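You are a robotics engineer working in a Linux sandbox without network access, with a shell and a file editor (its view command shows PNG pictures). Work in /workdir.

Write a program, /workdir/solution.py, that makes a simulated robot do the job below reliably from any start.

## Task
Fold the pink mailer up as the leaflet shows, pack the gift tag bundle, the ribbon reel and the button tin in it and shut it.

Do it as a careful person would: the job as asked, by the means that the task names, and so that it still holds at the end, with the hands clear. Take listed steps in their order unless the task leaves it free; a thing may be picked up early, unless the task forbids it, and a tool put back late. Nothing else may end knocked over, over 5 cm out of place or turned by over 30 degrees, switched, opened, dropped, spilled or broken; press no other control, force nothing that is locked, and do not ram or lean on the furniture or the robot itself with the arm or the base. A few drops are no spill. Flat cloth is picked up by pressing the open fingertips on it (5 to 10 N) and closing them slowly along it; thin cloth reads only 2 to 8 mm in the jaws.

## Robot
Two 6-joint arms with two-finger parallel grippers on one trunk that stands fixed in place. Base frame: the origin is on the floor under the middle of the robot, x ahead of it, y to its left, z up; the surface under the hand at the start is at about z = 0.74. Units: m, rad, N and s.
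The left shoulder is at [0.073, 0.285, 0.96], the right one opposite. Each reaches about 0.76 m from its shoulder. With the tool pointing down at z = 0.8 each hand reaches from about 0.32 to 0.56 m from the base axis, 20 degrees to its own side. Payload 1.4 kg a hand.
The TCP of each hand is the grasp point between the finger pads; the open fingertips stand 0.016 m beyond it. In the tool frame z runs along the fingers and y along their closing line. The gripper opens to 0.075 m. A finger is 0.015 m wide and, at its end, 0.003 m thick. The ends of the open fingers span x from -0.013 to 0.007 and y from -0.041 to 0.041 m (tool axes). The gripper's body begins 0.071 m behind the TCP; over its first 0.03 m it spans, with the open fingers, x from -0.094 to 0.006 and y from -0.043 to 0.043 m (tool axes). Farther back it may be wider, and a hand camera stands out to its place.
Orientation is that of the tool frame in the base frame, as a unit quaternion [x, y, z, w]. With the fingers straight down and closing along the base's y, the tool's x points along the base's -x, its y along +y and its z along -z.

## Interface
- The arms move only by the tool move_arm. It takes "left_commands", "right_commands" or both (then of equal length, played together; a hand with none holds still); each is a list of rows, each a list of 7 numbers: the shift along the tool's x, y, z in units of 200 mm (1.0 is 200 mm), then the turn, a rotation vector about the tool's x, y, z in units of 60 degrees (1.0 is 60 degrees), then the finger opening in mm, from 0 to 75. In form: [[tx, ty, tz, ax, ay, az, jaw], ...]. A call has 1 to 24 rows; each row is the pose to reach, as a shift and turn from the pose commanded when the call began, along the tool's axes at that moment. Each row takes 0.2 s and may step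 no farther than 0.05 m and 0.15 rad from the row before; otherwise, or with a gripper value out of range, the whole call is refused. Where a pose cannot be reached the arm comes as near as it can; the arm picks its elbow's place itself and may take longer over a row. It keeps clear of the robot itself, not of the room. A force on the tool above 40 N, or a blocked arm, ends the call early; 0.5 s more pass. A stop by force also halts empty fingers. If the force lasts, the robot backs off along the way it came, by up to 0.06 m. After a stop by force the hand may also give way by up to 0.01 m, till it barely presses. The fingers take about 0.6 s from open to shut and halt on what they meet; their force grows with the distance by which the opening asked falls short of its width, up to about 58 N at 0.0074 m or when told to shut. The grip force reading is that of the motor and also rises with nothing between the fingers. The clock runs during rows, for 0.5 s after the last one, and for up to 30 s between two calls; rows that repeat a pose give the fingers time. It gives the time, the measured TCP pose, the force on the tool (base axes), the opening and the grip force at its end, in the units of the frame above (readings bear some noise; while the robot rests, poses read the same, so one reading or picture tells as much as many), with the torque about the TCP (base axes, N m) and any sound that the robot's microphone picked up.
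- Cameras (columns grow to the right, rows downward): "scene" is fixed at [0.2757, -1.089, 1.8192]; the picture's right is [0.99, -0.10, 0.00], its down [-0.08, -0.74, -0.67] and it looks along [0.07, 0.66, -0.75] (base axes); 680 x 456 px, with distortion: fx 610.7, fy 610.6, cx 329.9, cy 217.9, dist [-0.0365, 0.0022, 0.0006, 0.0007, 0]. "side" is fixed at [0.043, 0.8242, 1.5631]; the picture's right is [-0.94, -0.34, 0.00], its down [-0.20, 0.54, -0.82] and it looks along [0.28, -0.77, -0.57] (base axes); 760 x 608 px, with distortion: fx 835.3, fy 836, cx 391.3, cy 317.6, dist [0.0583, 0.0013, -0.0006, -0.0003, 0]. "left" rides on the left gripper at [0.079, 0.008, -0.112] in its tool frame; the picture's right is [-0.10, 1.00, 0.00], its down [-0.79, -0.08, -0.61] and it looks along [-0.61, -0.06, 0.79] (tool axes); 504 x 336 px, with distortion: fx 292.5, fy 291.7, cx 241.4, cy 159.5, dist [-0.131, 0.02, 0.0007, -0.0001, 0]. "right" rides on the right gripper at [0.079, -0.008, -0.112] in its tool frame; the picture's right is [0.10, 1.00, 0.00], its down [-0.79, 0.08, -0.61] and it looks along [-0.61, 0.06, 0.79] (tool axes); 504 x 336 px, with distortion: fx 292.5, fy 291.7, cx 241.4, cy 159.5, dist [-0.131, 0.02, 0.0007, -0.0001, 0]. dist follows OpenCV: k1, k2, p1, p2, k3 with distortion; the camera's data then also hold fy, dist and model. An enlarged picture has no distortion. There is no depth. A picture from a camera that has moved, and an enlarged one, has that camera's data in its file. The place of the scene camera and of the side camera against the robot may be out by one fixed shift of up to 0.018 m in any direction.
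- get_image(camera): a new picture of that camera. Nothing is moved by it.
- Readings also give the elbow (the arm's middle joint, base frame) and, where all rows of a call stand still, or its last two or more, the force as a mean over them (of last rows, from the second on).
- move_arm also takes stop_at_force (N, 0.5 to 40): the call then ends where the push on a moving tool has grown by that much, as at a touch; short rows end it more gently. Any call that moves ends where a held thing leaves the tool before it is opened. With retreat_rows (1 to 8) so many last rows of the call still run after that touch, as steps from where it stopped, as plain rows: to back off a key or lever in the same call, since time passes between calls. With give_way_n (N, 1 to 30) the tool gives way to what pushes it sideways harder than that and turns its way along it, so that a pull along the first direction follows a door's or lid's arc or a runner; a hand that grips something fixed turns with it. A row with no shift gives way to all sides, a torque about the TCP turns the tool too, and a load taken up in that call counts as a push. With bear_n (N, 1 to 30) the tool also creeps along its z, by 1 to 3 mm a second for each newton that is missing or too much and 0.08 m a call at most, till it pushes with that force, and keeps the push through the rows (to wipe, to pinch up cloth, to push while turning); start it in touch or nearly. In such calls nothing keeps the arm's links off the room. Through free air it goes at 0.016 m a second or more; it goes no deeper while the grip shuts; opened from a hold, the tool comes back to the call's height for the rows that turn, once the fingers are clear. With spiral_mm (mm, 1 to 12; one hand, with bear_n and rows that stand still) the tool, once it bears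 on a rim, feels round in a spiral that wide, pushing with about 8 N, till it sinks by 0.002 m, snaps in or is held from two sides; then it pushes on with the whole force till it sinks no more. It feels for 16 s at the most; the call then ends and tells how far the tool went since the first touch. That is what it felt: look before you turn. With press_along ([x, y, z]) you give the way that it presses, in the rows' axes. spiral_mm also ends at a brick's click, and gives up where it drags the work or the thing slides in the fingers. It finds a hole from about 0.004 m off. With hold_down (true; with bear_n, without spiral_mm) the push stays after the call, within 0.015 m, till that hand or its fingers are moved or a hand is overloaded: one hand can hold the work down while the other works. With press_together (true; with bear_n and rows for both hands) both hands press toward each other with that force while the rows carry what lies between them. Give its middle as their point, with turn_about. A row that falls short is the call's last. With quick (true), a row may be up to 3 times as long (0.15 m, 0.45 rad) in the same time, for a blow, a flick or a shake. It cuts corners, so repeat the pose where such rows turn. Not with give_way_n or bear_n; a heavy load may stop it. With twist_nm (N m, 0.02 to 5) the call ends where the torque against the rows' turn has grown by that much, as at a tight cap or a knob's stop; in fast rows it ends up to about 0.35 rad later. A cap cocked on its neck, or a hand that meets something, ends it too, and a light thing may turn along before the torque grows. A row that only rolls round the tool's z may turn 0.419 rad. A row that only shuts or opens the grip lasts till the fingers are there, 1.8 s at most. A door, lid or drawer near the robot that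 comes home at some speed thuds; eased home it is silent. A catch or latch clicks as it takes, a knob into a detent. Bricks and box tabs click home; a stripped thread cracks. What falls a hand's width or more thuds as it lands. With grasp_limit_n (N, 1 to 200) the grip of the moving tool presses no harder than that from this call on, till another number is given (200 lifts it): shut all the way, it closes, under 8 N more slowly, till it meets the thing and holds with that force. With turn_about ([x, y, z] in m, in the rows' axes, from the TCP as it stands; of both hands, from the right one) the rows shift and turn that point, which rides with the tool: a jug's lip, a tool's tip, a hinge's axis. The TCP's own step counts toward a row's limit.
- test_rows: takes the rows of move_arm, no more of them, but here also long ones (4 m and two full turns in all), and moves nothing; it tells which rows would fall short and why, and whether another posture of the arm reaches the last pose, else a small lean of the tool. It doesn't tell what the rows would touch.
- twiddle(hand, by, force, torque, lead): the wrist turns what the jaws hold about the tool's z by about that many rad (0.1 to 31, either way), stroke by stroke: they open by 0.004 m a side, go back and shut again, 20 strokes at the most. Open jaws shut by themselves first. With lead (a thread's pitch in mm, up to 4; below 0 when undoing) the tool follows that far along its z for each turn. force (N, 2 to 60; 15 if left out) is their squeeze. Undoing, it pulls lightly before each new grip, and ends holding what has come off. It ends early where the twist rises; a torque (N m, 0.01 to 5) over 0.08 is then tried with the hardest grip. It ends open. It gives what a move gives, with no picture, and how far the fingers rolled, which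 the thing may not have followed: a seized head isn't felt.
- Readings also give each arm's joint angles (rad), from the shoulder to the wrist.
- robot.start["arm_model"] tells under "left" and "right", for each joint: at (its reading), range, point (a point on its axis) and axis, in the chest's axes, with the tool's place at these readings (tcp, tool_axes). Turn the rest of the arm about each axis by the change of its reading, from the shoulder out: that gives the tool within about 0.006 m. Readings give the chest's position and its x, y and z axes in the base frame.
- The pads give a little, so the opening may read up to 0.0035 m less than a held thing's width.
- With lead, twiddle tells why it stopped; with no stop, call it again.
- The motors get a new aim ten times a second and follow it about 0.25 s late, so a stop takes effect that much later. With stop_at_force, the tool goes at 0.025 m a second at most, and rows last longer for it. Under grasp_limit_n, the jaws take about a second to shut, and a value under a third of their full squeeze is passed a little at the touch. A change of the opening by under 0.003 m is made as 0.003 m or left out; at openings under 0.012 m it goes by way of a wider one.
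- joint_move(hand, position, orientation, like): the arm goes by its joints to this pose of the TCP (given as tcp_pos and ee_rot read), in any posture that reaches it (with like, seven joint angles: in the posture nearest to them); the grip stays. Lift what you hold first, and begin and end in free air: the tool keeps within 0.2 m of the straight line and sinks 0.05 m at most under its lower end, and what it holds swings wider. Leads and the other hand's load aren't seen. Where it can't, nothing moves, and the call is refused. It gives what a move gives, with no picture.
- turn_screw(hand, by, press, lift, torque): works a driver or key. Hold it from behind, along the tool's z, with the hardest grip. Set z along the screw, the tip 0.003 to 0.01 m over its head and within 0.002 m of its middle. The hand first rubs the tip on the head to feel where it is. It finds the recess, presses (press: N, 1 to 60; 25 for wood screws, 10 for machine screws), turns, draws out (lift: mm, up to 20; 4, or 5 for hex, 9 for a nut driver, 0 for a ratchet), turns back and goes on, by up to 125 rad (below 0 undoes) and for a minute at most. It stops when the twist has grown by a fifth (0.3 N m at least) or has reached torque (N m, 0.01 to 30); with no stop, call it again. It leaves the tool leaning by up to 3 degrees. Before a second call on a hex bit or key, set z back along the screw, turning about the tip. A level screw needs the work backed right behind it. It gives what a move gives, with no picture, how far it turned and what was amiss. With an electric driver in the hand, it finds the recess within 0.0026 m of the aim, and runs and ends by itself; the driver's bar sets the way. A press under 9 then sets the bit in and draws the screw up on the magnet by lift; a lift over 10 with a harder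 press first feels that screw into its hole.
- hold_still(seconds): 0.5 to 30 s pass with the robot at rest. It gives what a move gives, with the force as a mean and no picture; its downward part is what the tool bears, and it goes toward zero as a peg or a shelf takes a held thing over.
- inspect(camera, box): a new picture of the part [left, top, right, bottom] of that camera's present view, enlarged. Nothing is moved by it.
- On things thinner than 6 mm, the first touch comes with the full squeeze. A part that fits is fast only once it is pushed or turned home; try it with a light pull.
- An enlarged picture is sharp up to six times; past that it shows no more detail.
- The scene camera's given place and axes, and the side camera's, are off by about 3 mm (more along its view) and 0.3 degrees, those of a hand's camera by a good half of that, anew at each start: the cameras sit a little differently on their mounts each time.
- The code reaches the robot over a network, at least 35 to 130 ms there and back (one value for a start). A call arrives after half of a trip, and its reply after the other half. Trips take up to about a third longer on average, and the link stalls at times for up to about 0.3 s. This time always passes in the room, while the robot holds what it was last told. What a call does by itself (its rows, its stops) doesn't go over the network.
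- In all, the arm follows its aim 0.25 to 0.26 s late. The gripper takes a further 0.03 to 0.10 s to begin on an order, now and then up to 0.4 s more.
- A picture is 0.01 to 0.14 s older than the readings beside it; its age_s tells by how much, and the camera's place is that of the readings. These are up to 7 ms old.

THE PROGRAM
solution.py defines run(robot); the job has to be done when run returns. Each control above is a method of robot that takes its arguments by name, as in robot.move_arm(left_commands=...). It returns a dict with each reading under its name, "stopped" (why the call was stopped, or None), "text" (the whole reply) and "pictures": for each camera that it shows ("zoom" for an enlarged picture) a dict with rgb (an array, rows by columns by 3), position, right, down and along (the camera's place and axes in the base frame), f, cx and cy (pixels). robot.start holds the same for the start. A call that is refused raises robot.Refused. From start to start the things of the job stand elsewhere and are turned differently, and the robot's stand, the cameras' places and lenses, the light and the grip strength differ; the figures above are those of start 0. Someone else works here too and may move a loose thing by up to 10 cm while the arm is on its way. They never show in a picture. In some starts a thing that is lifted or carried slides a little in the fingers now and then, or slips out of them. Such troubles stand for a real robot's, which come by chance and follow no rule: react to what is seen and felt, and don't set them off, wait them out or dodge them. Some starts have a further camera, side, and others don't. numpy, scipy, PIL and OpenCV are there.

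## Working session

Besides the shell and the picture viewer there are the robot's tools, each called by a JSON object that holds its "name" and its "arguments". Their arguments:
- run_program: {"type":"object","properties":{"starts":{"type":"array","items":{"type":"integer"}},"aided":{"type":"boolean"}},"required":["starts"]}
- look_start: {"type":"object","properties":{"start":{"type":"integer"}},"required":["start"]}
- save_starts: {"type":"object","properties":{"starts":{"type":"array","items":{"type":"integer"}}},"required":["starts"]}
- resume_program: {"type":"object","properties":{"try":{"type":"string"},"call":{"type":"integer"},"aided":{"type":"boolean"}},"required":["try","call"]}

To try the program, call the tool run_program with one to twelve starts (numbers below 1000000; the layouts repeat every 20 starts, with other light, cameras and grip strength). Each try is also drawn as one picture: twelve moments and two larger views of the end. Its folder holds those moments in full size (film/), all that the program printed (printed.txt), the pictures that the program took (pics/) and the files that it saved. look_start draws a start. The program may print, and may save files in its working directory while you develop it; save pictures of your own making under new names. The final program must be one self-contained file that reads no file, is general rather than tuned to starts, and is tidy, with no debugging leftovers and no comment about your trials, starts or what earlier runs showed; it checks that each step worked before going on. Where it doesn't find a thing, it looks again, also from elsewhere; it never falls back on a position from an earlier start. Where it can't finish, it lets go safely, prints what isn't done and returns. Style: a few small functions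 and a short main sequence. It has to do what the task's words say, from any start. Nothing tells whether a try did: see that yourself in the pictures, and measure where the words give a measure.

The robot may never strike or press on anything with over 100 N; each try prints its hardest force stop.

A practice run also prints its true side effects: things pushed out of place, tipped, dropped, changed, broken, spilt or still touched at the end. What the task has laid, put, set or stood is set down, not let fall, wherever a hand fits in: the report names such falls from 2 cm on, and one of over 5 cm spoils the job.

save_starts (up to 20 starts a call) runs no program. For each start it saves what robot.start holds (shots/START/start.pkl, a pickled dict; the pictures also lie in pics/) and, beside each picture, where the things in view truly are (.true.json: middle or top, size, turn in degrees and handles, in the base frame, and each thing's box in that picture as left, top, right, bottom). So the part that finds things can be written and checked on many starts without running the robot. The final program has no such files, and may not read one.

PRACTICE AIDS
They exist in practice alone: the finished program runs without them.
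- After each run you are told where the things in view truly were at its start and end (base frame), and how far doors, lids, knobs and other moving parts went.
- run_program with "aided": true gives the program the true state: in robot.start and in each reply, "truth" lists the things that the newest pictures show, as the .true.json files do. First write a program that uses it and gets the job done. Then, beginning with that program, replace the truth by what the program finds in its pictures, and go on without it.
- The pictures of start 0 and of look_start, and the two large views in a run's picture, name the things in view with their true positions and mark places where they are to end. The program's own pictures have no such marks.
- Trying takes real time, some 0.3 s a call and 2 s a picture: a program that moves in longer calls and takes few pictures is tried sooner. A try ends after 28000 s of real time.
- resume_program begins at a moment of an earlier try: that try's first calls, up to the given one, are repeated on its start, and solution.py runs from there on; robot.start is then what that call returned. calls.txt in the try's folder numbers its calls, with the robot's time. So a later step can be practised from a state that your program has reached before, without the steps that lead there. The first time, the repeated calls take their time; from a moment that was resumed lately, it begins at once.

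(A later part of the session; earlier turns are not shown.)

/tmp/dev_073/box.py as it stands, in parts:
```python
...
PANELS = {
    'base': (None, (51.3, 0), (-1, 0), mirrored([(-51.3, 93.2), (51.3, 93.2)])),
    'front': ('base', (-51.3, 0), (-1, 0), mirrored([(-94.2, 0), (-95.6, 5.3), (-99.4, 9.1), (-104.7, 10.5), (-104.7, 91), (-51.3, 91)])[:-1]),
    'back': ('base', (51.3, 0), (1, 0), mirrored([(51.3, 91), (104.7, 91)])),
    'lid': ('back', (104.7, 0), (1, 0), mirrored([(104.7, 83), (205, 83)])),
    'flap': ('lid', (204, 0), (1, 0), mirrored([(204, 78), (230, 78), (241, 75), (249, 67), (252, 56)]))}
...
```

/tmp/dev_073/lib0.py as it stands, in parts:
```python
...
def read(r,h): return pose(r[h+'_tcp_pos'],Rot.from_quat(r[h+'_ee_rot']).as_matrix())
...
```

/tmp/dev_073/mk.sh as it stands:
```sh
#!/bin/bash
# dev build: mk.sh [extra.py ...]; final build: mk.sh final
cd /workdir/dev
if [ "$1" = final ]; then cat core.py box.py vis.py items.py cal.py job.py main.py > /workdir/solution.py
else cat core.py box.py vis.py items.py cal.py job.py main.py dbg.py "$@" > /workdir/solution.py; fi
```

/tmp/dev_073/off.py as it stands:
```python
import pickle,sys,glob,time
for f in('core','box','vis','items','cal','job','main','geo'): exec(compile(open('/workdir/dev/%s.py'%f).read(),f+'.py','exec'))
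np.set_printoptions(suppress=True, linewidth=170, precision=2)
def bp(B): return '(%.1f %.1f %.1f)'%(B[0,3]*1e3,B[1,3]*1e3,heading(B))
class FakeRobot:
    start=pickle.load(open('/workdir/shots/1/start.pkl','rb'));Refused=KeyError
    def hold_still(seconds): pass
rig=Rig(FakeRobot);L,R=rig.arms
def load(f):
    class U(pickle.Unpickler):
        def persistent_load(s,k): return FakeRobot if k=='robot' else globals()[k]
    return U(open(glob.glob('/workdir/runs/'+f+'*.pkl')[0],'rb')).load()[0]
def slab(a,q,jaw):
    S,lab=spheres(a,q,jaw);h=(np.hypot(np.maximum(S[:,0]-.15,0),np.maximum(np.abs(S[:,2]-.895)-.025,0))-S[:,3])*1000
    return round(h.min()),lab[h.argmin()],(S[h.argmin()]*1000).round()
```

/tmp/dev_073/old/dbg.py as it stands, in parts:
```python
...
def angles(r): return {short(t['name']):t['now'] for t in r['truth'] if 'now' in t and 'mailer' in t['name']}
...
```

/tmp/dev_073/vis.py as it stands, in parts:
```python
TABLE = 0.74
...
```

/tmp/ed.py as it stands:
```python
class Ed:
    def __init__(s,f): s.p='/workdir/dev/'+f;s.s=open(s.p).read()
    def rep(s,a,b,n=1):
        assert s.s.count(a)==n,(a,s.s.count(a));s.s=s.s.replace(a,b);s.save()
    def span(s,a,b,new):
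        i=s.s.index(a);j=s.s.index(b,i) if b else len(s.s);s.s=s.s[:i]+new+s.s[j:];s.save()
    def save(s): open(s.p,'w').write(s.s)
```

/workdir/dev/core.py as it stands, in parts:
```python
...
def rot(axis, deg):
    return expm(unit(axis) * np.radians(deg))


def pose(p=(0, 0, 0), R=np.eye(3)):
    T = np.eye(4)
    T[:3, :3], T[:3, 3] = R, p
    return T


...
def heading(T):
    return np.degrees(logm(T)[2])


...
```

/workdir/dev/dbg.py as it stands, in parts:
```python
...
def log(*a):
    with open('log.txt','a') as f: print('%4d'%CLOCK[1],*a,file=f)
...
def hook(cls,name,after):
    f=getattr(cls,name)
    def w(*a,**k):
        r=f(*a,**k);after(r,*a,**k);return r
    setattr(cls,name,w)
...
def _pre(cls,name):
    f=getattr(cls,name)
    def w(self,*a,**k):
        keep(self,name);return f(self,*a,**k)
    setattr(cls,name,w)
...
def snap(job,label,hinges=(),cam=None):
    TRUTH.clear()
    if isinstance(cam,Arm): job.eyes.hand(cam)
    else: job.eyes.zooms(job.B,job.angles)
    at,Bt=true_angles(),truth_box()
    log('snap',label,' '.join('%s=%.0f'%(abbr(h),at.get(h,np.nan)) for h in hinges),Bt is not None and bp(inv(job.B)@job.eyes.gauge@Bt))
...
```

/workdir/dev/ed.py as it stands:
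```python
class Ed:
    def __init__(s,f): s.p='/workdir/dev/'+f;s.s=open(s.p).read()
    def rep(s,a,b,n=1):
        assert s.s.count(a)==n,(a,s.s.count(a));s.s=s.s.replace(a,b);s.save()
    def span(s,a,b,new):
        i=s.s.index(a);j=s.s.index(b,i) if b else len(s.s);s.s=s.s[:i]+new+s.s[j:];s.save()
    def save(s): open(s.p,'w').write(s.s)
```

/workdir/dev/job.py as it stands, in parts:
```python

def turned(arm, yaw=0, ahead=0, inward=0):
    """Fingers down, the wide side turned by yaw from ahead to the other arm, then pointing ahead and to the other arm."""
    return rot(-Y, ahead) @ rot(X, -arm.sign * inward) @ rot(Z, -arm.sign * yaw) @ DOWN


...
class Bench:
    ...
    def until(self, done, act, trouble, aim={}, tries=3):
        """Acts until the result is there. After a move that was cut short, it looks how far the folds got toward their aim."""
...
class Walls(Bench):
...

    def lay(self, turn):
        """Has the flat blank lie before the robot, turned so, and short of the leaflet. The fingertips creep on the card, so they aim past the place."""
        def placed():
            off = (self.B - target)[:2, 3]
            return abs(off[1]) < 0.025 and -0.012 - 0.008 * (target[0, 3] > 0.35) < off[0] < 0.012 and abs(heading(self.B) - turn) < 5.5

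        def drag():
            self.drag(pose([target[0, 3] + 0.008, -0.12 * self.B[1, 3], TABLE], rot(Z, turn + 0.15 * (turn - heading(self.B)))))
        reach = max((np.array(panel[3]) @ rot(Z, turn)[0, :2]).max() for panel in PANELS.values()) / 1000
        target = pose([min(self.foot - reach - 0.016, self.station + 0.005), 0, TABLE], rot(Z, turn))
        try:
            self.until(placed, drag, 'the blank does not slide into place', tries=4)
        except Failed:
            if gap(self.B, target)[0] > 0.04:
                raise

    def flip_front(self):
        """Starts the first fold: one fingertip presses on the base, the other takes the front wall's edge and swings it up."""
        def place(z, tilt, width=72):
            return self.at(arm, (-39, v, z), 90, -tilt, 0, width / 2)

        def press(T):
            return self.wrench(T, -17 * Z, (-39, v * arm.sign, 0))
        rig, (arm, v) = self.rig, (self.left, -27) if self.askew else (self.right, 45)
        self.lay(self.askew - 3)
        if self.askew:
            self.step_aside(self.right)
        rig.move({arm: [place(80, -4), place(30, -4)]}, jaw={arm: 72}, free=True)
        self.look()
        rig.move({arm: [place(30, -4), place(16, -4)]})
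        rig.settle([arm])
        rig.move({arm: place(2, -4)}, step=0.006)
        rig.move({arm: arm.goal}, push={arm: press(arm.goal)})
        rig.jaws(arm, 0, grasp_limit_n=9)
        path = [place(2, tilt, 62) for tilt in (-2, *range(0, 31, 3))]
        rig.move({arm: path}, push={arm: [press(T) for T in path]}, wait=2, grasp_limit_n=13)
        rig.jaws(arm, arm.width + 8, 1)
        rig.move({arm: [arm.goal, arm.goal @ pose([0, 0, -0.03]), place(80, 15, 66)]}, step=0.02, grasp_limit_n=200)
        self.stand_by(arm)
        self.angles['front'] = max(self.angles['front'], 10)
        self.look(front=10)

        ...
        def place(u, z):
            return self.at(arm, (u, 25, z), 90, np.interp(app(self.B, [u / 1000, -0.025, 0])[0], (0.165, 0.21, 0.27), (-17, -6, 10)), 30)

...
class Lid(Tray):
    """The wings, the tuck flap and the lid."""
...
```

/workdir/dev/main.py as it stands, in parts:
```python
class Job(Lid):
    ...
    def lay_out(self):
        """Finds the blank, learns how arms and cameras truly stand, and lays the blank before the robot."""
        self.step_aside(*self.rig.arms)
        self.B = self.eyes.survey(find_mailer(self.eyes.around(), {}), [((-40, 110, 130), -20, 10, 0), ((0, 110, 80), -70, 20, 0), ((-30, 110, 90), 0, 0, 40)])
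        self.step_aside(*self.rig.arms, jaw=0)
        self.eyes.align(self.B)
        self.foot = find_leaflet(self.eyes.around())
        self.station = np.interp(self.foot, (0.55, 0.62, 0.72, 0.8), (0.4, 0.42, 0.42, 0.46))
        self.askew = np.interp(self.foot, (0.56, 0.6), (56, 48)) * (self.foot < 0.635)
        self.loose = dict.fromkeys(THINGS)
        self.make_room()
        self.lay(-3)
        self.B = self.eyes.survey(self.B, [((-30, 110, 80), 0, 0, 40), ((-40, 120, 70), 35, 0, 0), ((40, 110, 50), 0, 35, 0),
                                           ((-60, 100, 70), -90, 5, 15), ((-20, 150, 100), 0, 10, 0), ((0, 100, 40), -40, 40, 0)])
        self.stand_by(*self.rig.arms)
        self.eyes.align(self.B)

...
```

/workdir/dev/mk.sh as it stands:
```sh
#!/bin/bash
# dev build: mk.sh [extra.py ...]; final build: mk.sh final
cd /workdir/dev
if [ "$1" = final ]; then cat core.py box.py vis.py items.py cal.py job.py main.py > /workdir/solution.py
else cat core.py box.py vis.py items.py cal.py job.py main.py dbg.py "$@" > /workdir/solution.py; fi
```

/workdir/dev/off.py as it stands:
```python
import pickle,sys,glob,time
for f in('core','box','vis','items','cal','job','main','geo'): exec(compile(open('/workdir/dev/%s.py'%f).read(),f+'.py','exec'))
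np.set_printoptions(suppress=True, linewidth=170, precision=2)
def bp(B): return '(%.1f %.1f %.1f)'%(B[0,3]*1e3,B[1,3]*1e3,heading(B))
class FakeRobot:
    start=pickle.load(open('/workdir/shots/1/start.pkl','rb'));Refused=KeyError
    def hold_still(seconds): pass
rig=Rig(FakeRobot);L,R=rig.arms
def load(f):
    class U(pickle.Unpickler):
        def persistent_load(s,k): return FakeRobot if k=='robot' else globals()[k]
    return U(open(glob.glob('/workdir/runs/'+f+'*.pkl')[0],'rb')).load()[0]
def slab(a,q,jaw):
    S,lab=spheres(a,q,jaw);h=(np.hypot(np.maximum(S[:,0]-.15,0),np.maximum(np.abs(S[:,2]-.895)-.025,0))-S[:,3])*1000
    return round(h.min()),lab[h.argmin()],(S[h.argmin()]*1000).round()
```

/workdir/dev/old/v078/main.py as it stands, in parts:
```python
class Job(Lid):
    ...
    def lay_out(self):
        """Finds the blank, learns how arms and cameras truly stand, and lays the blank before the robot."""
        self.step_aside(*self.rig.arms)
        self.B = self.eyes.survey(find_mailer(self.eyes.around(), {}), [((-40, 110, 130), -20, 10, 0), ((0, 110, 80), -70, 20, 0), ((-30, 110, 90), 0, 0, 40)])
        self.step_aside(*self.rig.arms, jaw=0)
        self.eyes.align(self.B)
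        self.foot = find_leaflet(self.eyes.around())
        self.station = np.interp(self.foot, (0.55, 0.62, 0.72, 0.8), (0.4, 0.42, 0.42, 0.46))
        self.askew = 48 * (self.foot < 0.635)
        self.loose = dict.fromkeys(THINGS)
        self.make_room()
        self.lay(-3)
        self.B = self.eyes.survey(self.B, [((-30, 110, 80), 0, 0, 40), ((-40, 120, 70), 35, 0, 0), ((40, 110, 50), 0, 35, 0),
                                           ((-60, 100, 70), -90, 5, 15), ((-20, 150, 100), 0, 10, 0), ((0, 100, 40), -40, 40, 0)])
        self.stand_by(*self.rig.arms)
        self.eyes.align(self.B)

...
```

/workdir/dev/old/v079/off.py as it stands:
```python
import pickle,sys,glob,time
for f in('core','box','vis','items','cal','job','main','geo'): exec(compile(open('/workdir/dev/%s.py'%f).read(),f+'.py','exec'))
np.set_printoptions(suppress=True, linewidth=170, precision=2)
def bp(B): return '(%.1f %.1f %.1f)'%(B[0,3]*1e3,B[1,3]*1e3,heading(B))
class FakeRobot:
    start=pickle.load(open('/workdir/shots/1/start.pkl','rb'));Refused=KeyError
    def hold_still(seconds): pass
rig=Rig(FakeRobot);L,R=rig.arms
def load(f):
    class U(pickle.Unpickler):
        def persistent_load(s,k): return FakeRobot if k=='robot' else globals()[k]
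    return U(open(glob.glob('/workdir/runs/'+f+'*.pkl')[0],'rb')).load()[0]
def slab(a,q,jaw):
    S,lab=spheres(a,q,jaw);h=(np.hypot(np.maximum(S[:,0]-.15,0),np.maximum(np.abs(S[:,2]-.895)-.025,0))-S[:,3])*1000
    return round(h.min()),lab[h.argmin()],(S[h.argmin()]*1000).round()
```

View /tmp/a.png

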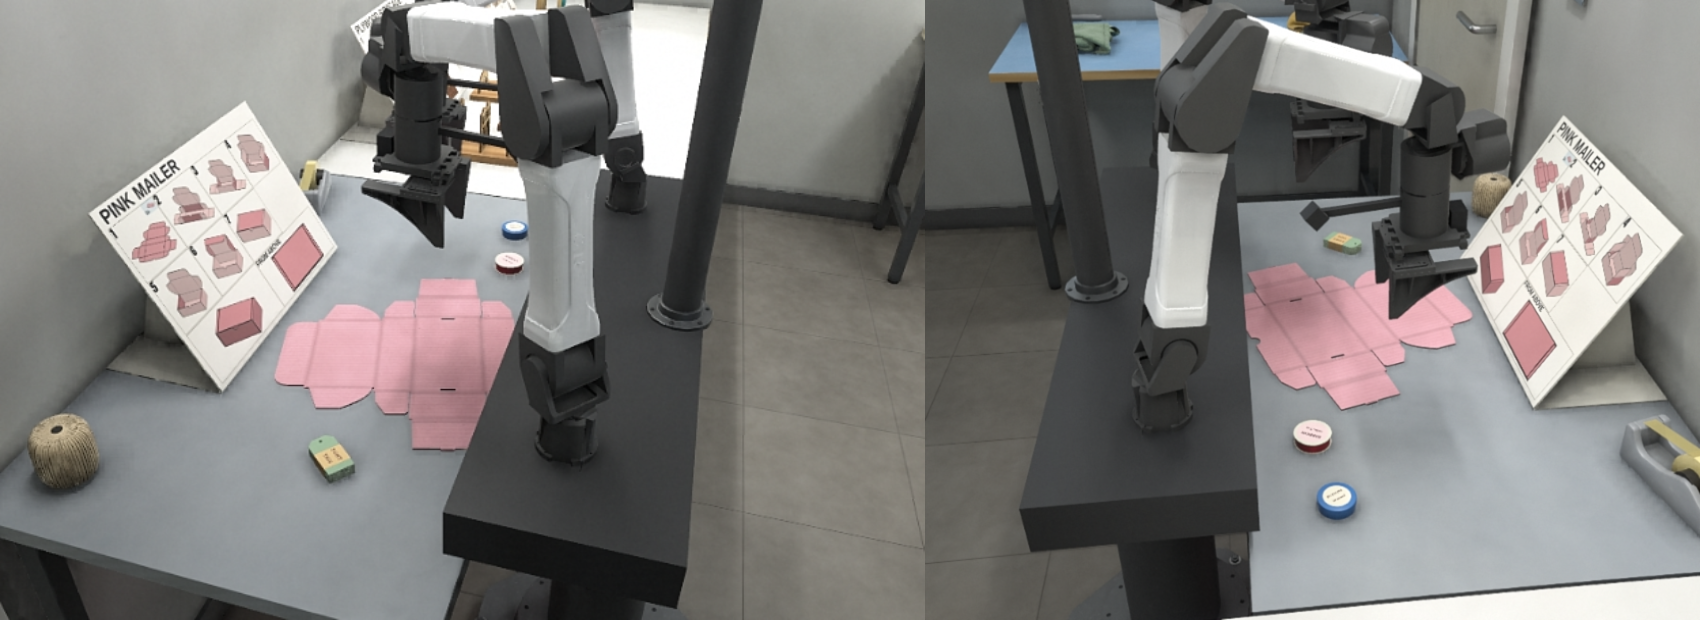

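```bash
cd /workdir/runs; for d in 078_* 079_* 084_*; do s=${d##*start}; echo "$d L$((s%20)) $(grep -E "look flip_front.*front=|STOP.*flip" $d/log.txt | sed -E 's/.*look \(([-0-9.]+) [-0-9.]+ ([-0-9.]+)\).*front=[-0-9]+\/([-0-9?]+).*/(\1,\2)\3/; s/.*STOP.*/STOP/' | tr '\n' ' ') | $(grep -E "look raise_base" $d/log.txt | sed -E 's/.*base=([-0-9]+).*/\1/' | tr '\n' ' ') $(grep align $d/log.txt | tail -1 | sed -E 's/.*align \(([-0-9.]+) .*true \(([-0-9.]+) .*/\1 \2/' | awk '{printf "dx=%.0f", $1-$2}')"; done | sort -k2,2 -t' ' | cut -c1-150; sed -n 40,80p /workdir/dev/dry.py; grep -n "def chest" -A8 /workdir/dev/*.py | head -20
```

```text
078_start80 L0 (361.6,-3.1)? (373.8,-2.7)?  | 36  dx=2
079_start100 L0 (376.2,-4.9)?  | 38  dx=2
084_start120 L0 (380.2,-5.0)?  | 38  dx=2
084_start121 L1 STOP  | 37  dx=-10
084_start130 L10 (354.2,46.1)10  | 39  dx=-5
084_start131 L11 (358.1,-0.2)?  | 38  dx=-1
079_start112 L12 (414.8,-0.8)?  | 38  dx=-11
078_start93 L13 STOP  | 37  dx=5
079_start113 L13 (375.7,-6.2)?  | 38  dx=6
084_start133 L13 (379.7,-6.2)? (372.7,-7.3)?  | 38  dx=4
078_start94 L14 (401.0,-0.6)? (404.9,-4.2)?  | 38  dx=1
079_start114 L14 (415.4,-1.8)?  | 38  dx=0
084_start135 L15 (393.6,48.5)10  | 39  dx=-10
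084_start136 L16 (385.9,-2.9)?  | 39  dx=6
079_start117 L17 (406.5,-7.0)?  | 38  dx=2
078_start98 L18 (301.8,39.3)12  | -0  dx=8
079_start118 L18 (316.7,49.7)3 (329.4,55.3)12  | 7 9  dx=9
084_start138 L18 (318.7,49.4)1 (318.7,49.1)11  | 0 1 1  dx=9
078_start99 L19  | 38  dx=9
079_start119 L19 (384.7,-3.1)?  | 37  dx=8
078_start82 L2 (331.3,42.9)14  | 37  dx=-11
079_start102 L2 (345.9,46.5)2 (345.2,46.2)12  | 39  dx=-11
078_start83 L3 (382.0,-2.2)?  | 38  dx=4
079_start103 L3 (380.5,-2.6)?  | 38  dx=4
084_start123 L3 (375.8,-3.0)?  | 37  dx=3
084_start124 L4 (372.2,-4.4)?  | 38  dx=11
078_start85 L5 (358.4,40.4)10  | 39  dx=5
079_start105 L5 (354.3,42.9)1 (352.9,42.6)11  | 39  dx=5
084_start126 L6 STOP (359.1,42.6)12  | 39  dx=3
078_start87 L7  |  dx=6
079_start107 L7 (429.5,-4.9)?  | 38  dx=3
084_start128 L8 (416.9,-2.1)? (416.9,-2.3)?  | 37  dx=-2
078_start89 L9 (417.4,-8.5)? (414.0,-8.9)? STOP (437.1,-4.6)?  | 37  dx=-9
079_start109 L9 (434.3,-4.0)? STOP (441.5,-3.0)?  | 36  dx=-7
    return True
Rig.play=play
_move=Rig.move
def move(self,paths,*a,**k):
    if k.get('free'): k['_free']=True
    return _move(self,paths,*a,**k)
Rig.move=move
Rig.settle=lambda *a,**k:None
Rig.clicks=property(lambda s:time.time(),lambda s,v:None)
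Eyes.measure=lambda s,B,angles,before,loose:(B,{**angles,'lid':91} if angles['lid']==75 else dict(angles))
Eyes.sight=lambda s,a:None
Eyes.calibrate=lambda s:np.zeros(0)
Eyes.align=Eyes.around=lambda *a:None
find_mailer=lambda *a:pose([float(sys.argv[2]) if len(sys.argv)>2 else EDGE+.1,float(sys.argv[3]) if len(sys.argv)>3 else -.05,TABLE],rot(Z,float(sys.argv[4]) if len(sys.argv)>4 else 15))
find_leaflet=lambda c:FOOT
job=Job(FakeRobot);L,R=job.rig.arms;job.B=find_mailer()
WORLD={n:pose([x,y,TABLE],rot(Z,t)) for n,(x,y,t) in zip(THINGS,eval(sys.argv[5]) if len(sys.argv)>5 else ((EDGE+.2,.35,40),(EDGE+.1,-.36,0),(EDGE+.27,-.33,0)))};IN=set()
find_thing=lambda c,n,*a,**k:WORLD[n]
Eyes.hand=lambda *a:None
lid_angle=lambda *a:90
covered=lambda c,B:time.time()*1e9
_stow,_shove=Job.stow,Job.shove
_fetch=Job.fetch
def fetch(s,a,n,t): print('fetch',n,t);s.thing=THINGS[n][0];_fetch(s,a,n,t);WORLD[n]=pose([*t,TABLE])
Job.fetch=fetch
def stow(s,n,v):
    s.thing=THINGS[n][0];T=WORLD[n];_stow(s,n,v)
    if WORLD[n] is T: IN.add(n)
def shove(s,a,n,T,t): print('shove',n,T[:2,3],t);_shove(s,a,n,T,t);WORLD[n]=pose([*t,TABLE],T[:3,:3])
Job.stow,Job.shove=stow,shove
SW={}
try:
    for name,f in job.steps():
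        SWEPT.clear();f();SW[name]=np.concatenate(SWEPT)
except Failed as e: print('FAILED',e,[f.name for f in traceback.extract_tb(e.__traceback__)])
for w,rep in REP.items():
    s=' '.join('%s=%.0f(%s)'%(k,*v) for k,v in rep.items() if v[0]<dict(joint=9,askew=5,jump=10).get(k,15))
    if s: print('%-26s'%w,s)
print('rows',ROWS[0],'->',ROWS[0]*.2,'s')
pickle.dump(SW,open('/tmp/swept_%s.pkl'%sys.argv[1],'wb'))
/workdir/dev/geo.py:87:def chest(S,lab):
/workdir/dev/geo.py-88-    dx=S[:,0]-.147;dz=np.maximum(S[:,2]-.855,.803-S[:,2])
/workdir/dev/geo.py-89-    return (np.hypot(dx.clip(0),dz.clip(0))+np.maximum(dx,dz).clip(None,0)-S[:,3])*1000-np.array([SLACK[l] for l in lab])
```

```bash
cd /workdir/runs; cat > /tmp/d.py <<'E'
exec(open('/workdir/dev/off.py').read())
import glob,re
for d in sorted(glob.glob('/workdir/runs/079_*')+glob.glob('/workdir/runs/084_*')+glob.glob('/workdir/runs/08[67]_*')):
    L=open(d+'/log.txt').read().split('\n')
    cks=glob.glob(d+'/ck1_*.pkl') or glob.glob('/workdir/runs/084_start138/ck1_*.pkl')
    job=load(cks[0][len('/workdir/runs/'):-4])
    job=job[0] if isinstance(job,tuple) else job
    step=1 if 'RESUMED' in L[0] else 0;P=[]
    for l in L:
        if 'CK ck1' in l: step=1
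        m=re.search(r'look drag/look \((\S+) (\S+) (\S+)\)',l)
        if m: P.append((step,*map(float,m.groups())))
    for a,b in zip(P[::2],P[1::2]):
        turn=job.askew-3 if a[0] else -3
        reach=max((np.array(p[3])@rot(Z,turn)[0,:2]).max() for p in PANELS.values())/1000
        tx=1000*min(job.foot-reach-.016,job.station+.005)
        print(d[-12:],'foot %.3f'%job.foot,'want d(%.0f %.0f %.0f)'%(tx-a[1],-a[2],turn-a[3]),'miss(%.0f %.0f %.1f)'%(b[1]-tx,b[2],b[3]-turn),'x%.0f'%tx)
E
python3 /tmp/d.py 2>&1 | sort -t'(' -k2,2n | cut -c1-100
```

```text
079_start109 foot 0.748 want d(-44 -72 41) miss(-14 10 -5.6) x439
079_start107 foot 0.706 want d(-18 230 6) miss(6 0 -1.6) x425
079_start105 foot 0.600 want d(-16 164 -36) miss(-26 -0 5.3) x329
084_start136 foot 0.655 want d(-9 95 -2) miss(-1 -1 0.1) x384
079_start112 foot 0.685 want d(-8 -25 -26) miss(5 -2 2.5) x414
079_start113 foot 0.652 want d(-4 2 25) miss(-4 5 -2.6) x381
084_start123 foot 0.658 want d(-4 -102 -4) miss(-2 2 1.2) x387
079_start103 foot 0.660 want d(-3 -101 -4) miss(-1 1 1.0) x389
079_start114 foot 0.700 want d(-1 114 -13) miss(-8 -5 1.5) x425
084_start133 foot 0.657 want d(1 1 25) miss(-1 4 -2.9) x386
084_start138 foot 0.556 want d(4 -34 -20) miss(5 -1 1.7) x285
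079_start102 foot 0.587 want d(5 73 -5) miss(-4 -4 1.8) x316
079_start118 foot 0.558 want d(7 -35 -20) miss(-3 -1 3.0) x287
084_start126 foot 0.606 want d(7 110 -17) miss(-6 -2 1.2) x335
079_start102 foot 0.587 want d(8 -3 8) miss(-1 2 -0.3) x353
079_start109 foot 0.748 want d(14 -10 6) miss(-2 0 -0.9) x439
079_start118 foot 0.558 want d(14 9 3) miss(-1 -1 2.5) x331
087_start138 foot 0.556 want d(14 8 5) miss(-1 -3 2.0) x329
086_start138 foot 0.556 want d(17 5 5) miss(4 -1 1.4) x329
079_start119 foot 0.662 want d(19 -74 -4) miss(-1 2 0.6) x391
084_start135 foot 0.628 want d(20 4 6) miss(5 -3 3.9) x389
084_start130 foot 0.597 want d(21 5 7) miss(-3 -0 0.9) x359
079_start117 foot 0.694 want d(24 -17 12) miss(-7 1 -2.5) x423
084_start124 foot 0.654 want d(25 113 2) miss(-3 4 -0.8) x383
079_start105 foot 0.600 want d(26 1 -5) miss(-9 1 1.8) x329
084_start121 foot 0.694 want d(26 36 10) miss(-1 -0 -0.7) x423
084_start135 foot 0.628 want d(30 -1 47) miss(-20 -4 -6.0) x389
084_start128 foot 0.695 want d(31 27 -13) miss(-5 -2 1.4) x424
084_start135 foot 0.628 want d(32 -102 -13) miss(-0 0 1.3) x357
084_start130 foot 0.597 want d(33 40 5) miss(-1 5 1.0) x326
084_start130 foot 0.597 want d(34 -5 47) miss(-21 -6 -7.5) x359
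084_start131 foot 0.641 want d(34 44 -11) miss(-13 -2 2.9) x370
087_start138 foot 0.556 want d(36 0 54) miss(-10 -4 -4.4) x329
084_start126 foot 0.606 want d(37 3 47) miss(-6 1 -2.2) x367
084_start138 foot 0.556 want d(37 0 54) miss(-8 -1 -3.2) x329
086_start138 foot 0.556 want d(37 0 54) miss(-11 -1 -4.1) x329
079_start105 foot 0.600 want d(39 1 46) miss(-1 6 -1.4) x361
079_start102 foot 0.587 want d(40 5 49) miss(-7 3 -8.0) x353
079_start118 foot 0.558 want d(44 0 53) miss(-10 -4 -2.7) x331
084_start120 foot 0.654 want d(47 104 1) miss(-1 5 -1.5) x383
079_start100 foot 0.657 want d(50 104 1) miss(-1 10 -1.1) x386
```

```bash
cd /workdir/dev; cat > e1.py <<'E'
from ed import Ed
j=Ed('job.py')
j.span("    def lay(self, turn):","    def flip_front",'''    def leeway(self, turn):
        """Between which x the blank, turned so, has its side walls rise clear of the robot's trunk and lies short of the leaflet."""
        ahead = rot(Z, turn)[0, :2] / 1000
        return TRUNK - min(ahead @ (-30, v) for v in (-205, 205)), self.foot - max((panel[3] @ ahead).max() for panel in PANELS.values())

    def lay(self, turn):
        """Has the flat blank lie before the robot, turned so. The fingertips creep on the card, so they aim past the place."""
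        def placed():
            (x, y), (near, far) = self.B[:2, 3], self.leeway(heading(self.B))
            return max(near, aim - 0.016) < x < min(far + 0.002, aim + 0.012) and abs(y) < 0.025 and abs(heading(self.B) - turn) < 5.5

        def drag():
            self.drag(pose([aim + 0.008, -0.12 * self.B[1, 3], TABLE], rot(Z, turn + 0.15 * (turn - heading(self.B)))))
        near, far = self.leeway(turn)
        aim = min(max(far - 0.016, (near + far) / 2), self.station + 0.005)
        try:
            self.until(placed, drag, 'the blank does not slide into place', tries=4)
        except Failed:
            if np.hypot(self.B[0, 3] - aim, self.B[1, 3]) > 0.04:
                raise

''')
j.rep("""

def turned(arm""","""

TRUNK = 0.152


def turned(arm""")
m=Ed('main.py')
m.rep("np.interp(self.foot, (0.56, 0.6), (56, 48)) * (self.foot < 0.635)","48 * (self.foot < 0.635)")
E
python3 e1.py; head -8 job.py; python3 dry.py 0.556 0.274 0.033 16; python3 dry.py 0.6 | grep -E "raise|flip"
```

```text
TRUNK = 0.152


def turned(arm, yaw=0, ahead=0, inward=0):
    """Fingers down, the wide side turned by yaw from ahead to the other arm, then pointing ahead and to the other arm."""
    return rot(-Y, ahead) @ rot(X, -arm.sign * inward) @ rot(Z, -arm.sign * yaw) @ DOWN
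survey                     arms=6(finger/finger)
find/step_aside            joint=9(LJ4)
drag                       arms=11(j5/j5) joint=9(RJ4) boxleaf=-3()
drag/stand_by              joint=9(RJ4) askew=5(R) boxleaf=-3()
raise_base                 arms=8(rail/finger) joint=6(RJ6) boxleaf=-3()
raise_base/stand_by        joint=7(RJ6) boxleaf=-3()
fold_front/pinch           joint=6(RJ6) boxleaf=-3()
fold_front/bend            table=-7(Rrail)
fold_front/stand_by        boxleaf=6()
fold_back/pinch            boxleaf=6()
let_go/release             arms=-1(finger/finger) boxleaf=6()
let_go/stand_by            arms=14(finger/finger) boxleaf=6()
fold_back/bend             boxleaf=6()
fold_back/release          boxleaf=6()
hold/stand_by              joint=9(LJ4)
seat_tab                   arms=13(finger/finger) box=11(Lfinger:flap [ -5.  81. 104.])
put_in                     boxrail=9(Rrail:wingL [-2. 47.  7.]) boxj5=14(Rj5:flap [ -2. -52.   7.]) boxfinger=-1(Rfinger:innerR [ -4. -68.  27.])
stow/stand_by              joint=9(LJ4)
pack/stand_by              joint=9(LJ4)
start_flap                 arms=3(finger/finger)
fold_flap                  jump=10(L) arms=9(j5/finger) joint=9(RJ4)
lower_lid                  box=11(Rfinger:lid [ -8. -25. 146.])
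rows 2803.0 -> 560.6 s
flip_front/step_aside      joint=9(RJ4)
flip_front                 jump=4(L)
flip_front/stand_by        jump=3(L)
raise_base                 arms=8(rail/finger) joint=6(RJ6) boxleaf=5()
raise_base/stand_by        joint=6(RJ6) boxleaf=5()
```

```bash
cd /workdir/dev; cat > x1.py <<'E'
TRACE|={'put_in','fold_side','lower_lid','press_lid','raise_base','fetch','start_lid'}
_pre(Walls,'raise_base');_pre(Walls,'fold_front');_pre(Lid,'start_lid');_pre(Job,'stow')
hook(Lid,'see_lid',lambda r,self:snap(self,'see_lid %d'%self.angles['lid'],('lid','flap','wingL','wingR')))
_shut=Lid.shut
def shut(self):
    try: _shut(self)
    finally:
        self.rig.robot.hold_still(seconds=5);snap(self,'end',('lid','flap','wingL','wingR','base'))
Lid.shut=shut
E
./mk.sh x1.py
```

```text
(no output)
```

{"name": "run_program", "arguments": {"starts": [142,144,145,147,149,151,152,153,154,157,158,159], "aided": true}}

```text
start 142: the program ran to its end; ended at 890 s after 638 calls; force stops 0; side effects: none; picture: runs/088_start142/film.png
truly, at the start (base frame, m): pink mailer middle [0.323, -0.071, 0.741], turned -88.0 degrees; gift tag bundle middle [0.275, 0.243, 0.748], turned 82.0 degrees; pink mailer inside top [0.327, -0.071, 0.743], turned -88.0 degrees; ribbon reel middle [0.437, -0.261, 0.748], turned 76.0 degrees; button tin middle [0.34, -0.343, 0.748], turned 172.0 degrees; pink mailer left front ear middle [0.243, 0.038, 0.741], turned to -0.0 degrees (shut 90.0, open 0.0); pink mailer left outer wall middle [0.319, 0.049, 0.741], turned to -0.0 degrees (shut 90.0, open 0.0); pink mailer left wall top middle [0.318, 0.079, 0.741], turned to -0.0 degrees (shut 90.0, open 0.0); pink mailer left inner wall middle [0.317,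 0.108, 0.741], turned to -0.0 degrees (shut 90.0, open 0.0); pink mailer front wall middle [0.246, -0.074, 0.741], turned to 0.0 degrees (shut 90.0, open 0.0); pink mailer left back ear middle [0.396, 0.044, 0.741], turned to 0.0 degrees (shut 90.0, open 0.0); pink mailer back wall middle [0.401, -0.069, 0.741], turned to -0.0 degrees (shut 90.0, open 0.0); pink mailer right inner wall middle [0.329, -0.25, 0.741], turned to 0.0 degrees (shut 90.0, open 0.0); pink mailer left lid wing middle [0.475, 0.035, 0.741], turned to 0.0 degrees (shut 90.0, open 0.0); pink mailer right wall top middle [0.328, -0.221, 0.741], turned to -0.0 degrees (shut 90.0, open 0.0); pink mailer right front ear middle [0.25, -0.186, 0.741], turned to -0.0 degrees (shut 90.0, open 0.0)
truly, at the end (base frame, m): pink mailer middle [0.438, 0.0, 0.741], turned -88.0 degrees; pink mailer right wall top middle [0.442, -0.09, 0.794], turned to 93.7 degrees (shut 90.0, open 0.0); pink mailer left wall top middle [0.435, 0.09, 0.795], turned to 83.7 degrees (shut 90.0, open 0.0); pink mailer right outer wall middle [0.442, -0.093, 0.768], turned to 89.5 degrees (shut 90.0, open 0.0); pink mailer left outer wall middle [0.435, 0.094, 0.768], turned to 89.5 degrees (shut 90.0, open 0.0); pink mailer right front ear middle [0.412, -0.091, 0.767], turned to 89.4 degrees (shut 90.0, open 0.0); pink mailer left front ear middle [0.405, 0.089, 0.767], turned to 89.4 degrees (shut 90.0, open 0.0); pink mailer right inner wall middle [0.441, -0.086, 0.768], turned to 85.5 degrees (shut 90.0, open 0.0); pink mailer left inner wall middle [0.435, 0.087, 0.77], turned to 95.4 degrees (shut 90.0, open 0.0); pink mailer right lid wing middle [0.442, -0.079, 0.773], turned to 97.7 degrees (shut 90.0, open 0.0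); pink mailer left lid wing middle [0.436, 0.08, 0.773], turned to 97.6 degrees (shut 90.0, open 0.0); pink mailer left back ear middle [0.463, 0.091, 0.766], turned to 89.4 degrees (shut 90.0, open 0.0); pink mailer lid middle [0.439, 0.0, 0.792], turned to 91.2 degrees (shut 90.0, open 0.0); pink mailer front wall middle [0.386, -0.002, 0.768], turned to 89.2 degrees (shut 90.0, open 0.0); pink mailer tuck flap middle [0.389, -0.002, 0.767], turned to 88.3 degrees (shut 90.0, open 0.0); pink mailer back wall middle [0.489, 0.002, 0.768], turned to 91.3 degrees (shut 90.0, open 0.0)
truly, parts that move: pink mailer left front ear turns from 90 (shut) to 0 (open) degrees: -0 at the start, -42.8 to 163.7 on the way, 89.4 at the end; pink mailer left outer wall turns from 90 (shut) to 0 (open) degrees: -0 at the start, -0.1 to 90.5 on the way, 89.5 at the end; pink mailer left wall top turns from 90 (shut) to 0 (open) degrees: -0 at the start, -0 to 99 on the way, 83.7 at the end; pink mailer left inner wall turns from 90 (shut) to 0 (open) degrees: -0 at the start, -0 to 102.5 on the way, 95.4 at the end; pink mailer front wall turns from 90 (shut) to 0 (open) degrees: 0 at the start, 0 to 152 on the way, 89.2 at the end; pink mailer left back ear turns from 90 (shut) to 0 (open) degrees: 0 at the start, -37.3 to 157.1 on the way, 89.4 at the end; pink mailer back wall turns from 90 (shut) to 0 (open) degrees: -0 at the start, -0 to 149.6 on the way, 91.3 at the end; pink mailer right inner wall turns from 90 (shut) to 0 (open) degrees: 0 at the start, -0.1 to 109.3 on the way, 85.5 at the end
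done

start 144: the program ran to its end; ended at 744 s after 519 calls; force stops 0; side effects: none; picture: runs/088_start144/film.png
truly, at the start (base frame, m): pink mailer middle [0.348, -0.109, 0.741], turned -94.0 degrees; gift tag bundle middle [0.567, 0.125, 0.748], turned 178.0 degrees; pink mailer inside top [0.352, -0.11, 0.743], turned -94.0 degrees; ribbon reel middle [0.42, -0.372, 0.748], turned -167.0 degrees; button tin middle [0.452, -0.49, 0.748], turned 101.0 degrees; pink mailer left front ear middle [0.28, 0.008, 0.741], turned to -0.0 degrees (shut 90.0, open 0.0); pink mailer left outer wall middle [0.357, 0.01, 0.741], turned to -0.0 degrees (shut 90.0, open 0.0); pink mailer left wall top middle [0.36, 0.04, 0.741], turned to -0.0 degrees (shut 90.0, open 0.0); pink mailer left inner wall middle [0.362, 0.069, 0.741], turned to -0.0 degrees (shut 90.0, open 0.0); pink mailer front wall middle [0.271, -0.103, 0.741], turned to 0.0 degrees (shut 90.0, open 0.0); pink mailer right inner wall middle [0.335, -0.288, 0.741], turned to 0.0 degrees (shut 90.0, open 0.0); pink mailer left back ear middle [0.433, -0.003, 0.741], turned to 0.0 degrees (shut 90.0, open 0.0); pink mailer right wall top middle [0.337, -0.259, 0.741], turned to -0.0 degrees (shut 90.0, open 0.0); pink mailer right outer wall middle [0.339, -0.229, 0.741], turned to -0.0 degrees (shut 90.0, open 0.0); pink mailer back wall middle [0.426, -0.115, 0.741], turned to -0.0 degrees (shut 90.0, open 0.0); pink mailer right front ear middle [0.263, -0.215, 0.741], turned to -0.0 degrees (shut 90.0, open 0.0)
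truly, at the end (base frame, m): pink mailer middle [0.427, 0.001, 0.741], turned -89.0 degrees; pink mailer left wall top middle [0.426, 0.091, 0.795], turned to 88.7 degrees (shut 90.0, open 0.0); pink mailer right wall top middle [0.428, -0.089, 0.794], turned to 93.6 degrees (shut 90.0, open 0.0); pink mailer left outer wall middle [0.426, 0.095, 0.768], turned to 89.5 degrees (shut 90.0, open 0.0); pink mailer right outer wall middle [0.428, -0.092, 0.768], turned to 89.5 degrees (shut 90.0, open 0.0); pink mailer right front ear middle [0.398, -0.089, 0.767], turned to 89.4 degrees (shut 90.0, open 0.0); pink mailer left inner wall middle [0.426, 0.088, 0.769], turned to 90.5 degrees (shut 90.0, open 0.0); pink mailer right inner wall middle [0.428, -0.085, 0.768], turned to 85.6 degrees (shut 90.0, open 0.0); pink mailer left lid wing middle [0.427, 0.081, 0.773], turned to 97.5 degrees (shut 90.0, open 0.0); pink mailer right lid wing middle [0.428, -0.078, 0.773], turned to 97.6 degrees (shut 90.0, open 0.0); pink mailer lid middle [0.427, 0.001, 0.792], turned to 91.3 degrees (shut 90.0, open 0.0); pink mailer front wall middle [0.375, 0.001, 0.768], turned to 89.1 degrees (shut 90.0, open 0.0); pink mailer tuck flap middle [0.378, 0.001, 0.767], turned to 88.2 degrees (shut 90.0, open 0.0); pink mailer back wall middle [0.478, 0.002, 0.768], turned to 91.4 degrees (shut 90.0, open 0.0); mailer leaflet middle [0.74, -0.094, 0.873], turned -89.0 degrees; ball of twine middle [0.763, 0.305, 0.775], turned -90.0 degrees
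truly, parts that move: pink mailer left front ear turns from 90 (shut) to 0 (open) degrees: -0 at the start, -48.7 to 159.5 on the way, 89.4 at the end; pink mailer left outer wall turns from 90 (shut) to 0 (open) degrees: -0 at the start, -0 to 90.5 on the way, 89.5 at the end; pink mailer left wall top turns from 90 (shut) to 0 (open) degrees: -0 at the start, -0 to 99 on the way, 88.7 at the end; pink mailer left inner wall turns from 90 (shut) to 0 (open) degrees: -0 at the start, -0 to 108.9 on the way, 90.5 at the end; pink mailer front wall turns from 90 (shut) to 0 (open) degrees: 0 at the start, 0 to 153.6 on the way, 89.1 at the end; pink mailer right inner wall turns from 90 (shut) to 0 (open) degrees: 0 at the start, 0 to 107.8 on the way, 85.6 at the end; pink mailer left back ear turns from 90 (shut) to 0 (open) degrees: 0 at the start, -35.5 to 156.4 on the way, 89.4 at the end; pink mailer right wall top turns from 90 (shut) to 0 (open) degrees: -0 at the start, -0 to 98.7 on the way, 93.6 at the end
done

start 145: the program ran to its end; ended at 829 s after 633 calls; force stops 0; side effects: none; picture: runs/088_start145/film.png
truly, at the start (base frame, m): pink mailer middle [0.342, -0.164, 0.741], turned -57.0 degrees; gift tag bundle middle [0.496, 0.129, 0.748], turned -170.0 degrees; pink mailer inside top [0.345, -0.162, 0.743], turned -57.0 degrees; ribbon reel middle [0.337, -0.568, 0.748], turned -93.0 degrees; button tin middle [0.55, -0.471, 0.748], turned -31.0 degrees; pink mailer left wall top middle [0.26, -0.039, 0.741], turned to -0.0 degrees (shut 90.0, open 0.0); pink mailer left outer wall middle [0.276, -0.064, 0.741], turned to -0.0 degrees (shut 90.0, open 0.0); pink mailer left inner wall middle [0.244, -0.014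, 0.741], turned to -0.0 degrees (shut 90.0, open 0.0); pink mailer left front ear middle [0.216, -0.112, 0.741], turned to -0.0 degrees (shut 90.0, open 0.0); pink mailer left back ear middle [0.344, -0.028, 0.741], turned to 0.0 degrees (shut 90.0, open 0.0); pink mailer right front ear middle [0.339, -0.3, 0.741], turned to -0.0 degrees (shut 90.0, open 0.0); pink mailer front wall middle [0.277, -0.207, 0.741], turned to 0.0 degrees (shut 90.0, open 0.0); pink mailer back wall middle [0.407, -0.121, 0.741], turned to -0.0 degrees (shut 90.0, open 0.0); pink mailer left lid wing middle [0.416, 0.005, 0.741], turned to 0.0 degrees (shut 90.0, open 0.0); pink mailer right outer wall middle [0.407, -0.265, 0.741], turned to -0.0 degrees (shut 90.0, open 0.0); pink mailer lid middle [0.471, -0.08, 0.741], turned to -0.0 degrees (shut 90.0, open 0.0)
truly, at the end (base frame, m): pink mailer middle [0.432, 0.005, 0.741], turned -90.0 degrees; pink mailer right wall top middle [0.433, -0.086, 0.795], turned to 82.6 degrees (shut 90.0, open 0.0); pink mailer left wall top middle [0.431, 0.095, 0.795], turned to 82.9 degrees (shut 90.0, open 0.0); pink mailer right outer wall middle [0.433, -0.089, 0.768], turned to 89.5 degrees (shut 90.0, open 0.0); pink mailer right front ear middle [0.403, -0.086, 0.767], turned to 89.4 degrees (shut 90.0, open 0.0); pink mailer left outer wall middle [0.431, 0.098, 0.768], turned to 89.5 degrees (shut 90.0, open 0.0); pink mailer right inner wall middle [0.433, -0.082, 0.77], turned to 96.6 degrees (shut 90.0, open 0.0); pink mailer left front ear middle [0.402, 0.095, 0.767], turned to 89.5 degrees (shut 90.0, open 0.0); pink mailer right lid wing middle [0.433, -0.075, 0.773], turned to 97.7 degrees (shut 90.0, open 0.0); pink mailer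 left inner wall middle [0.431, 0.091, 0.77], turned to 96.3 degrees (shut 90.0, open 0.0); pink mailer left lid wing middle [0.432, 0.084, 0.773], turned to 97.0 degrees (shut 90.0, open 0.0); pink mailer lid middle [0.432, 0.005, 0.792], turned to 90.9 degrees (shut 90.0, open 0.0); pink mailer tuck flap middle [0.383, 0.004, 0.767], turned to 88.6 degrees (shut 90.0, open 0.0); pink mailer front wall middle [0.38, 0.004, 0.768], turned to 89.0 degrees (shut 90.0, open 0.0); pink mailer back wall middle [0.483, 0.005, 0.768], turned to 91.4 degrees (shut 90.0, open 0.0); mailer leaflet middle [0.696, -0.145, 0.873], turned -92.0 degrees
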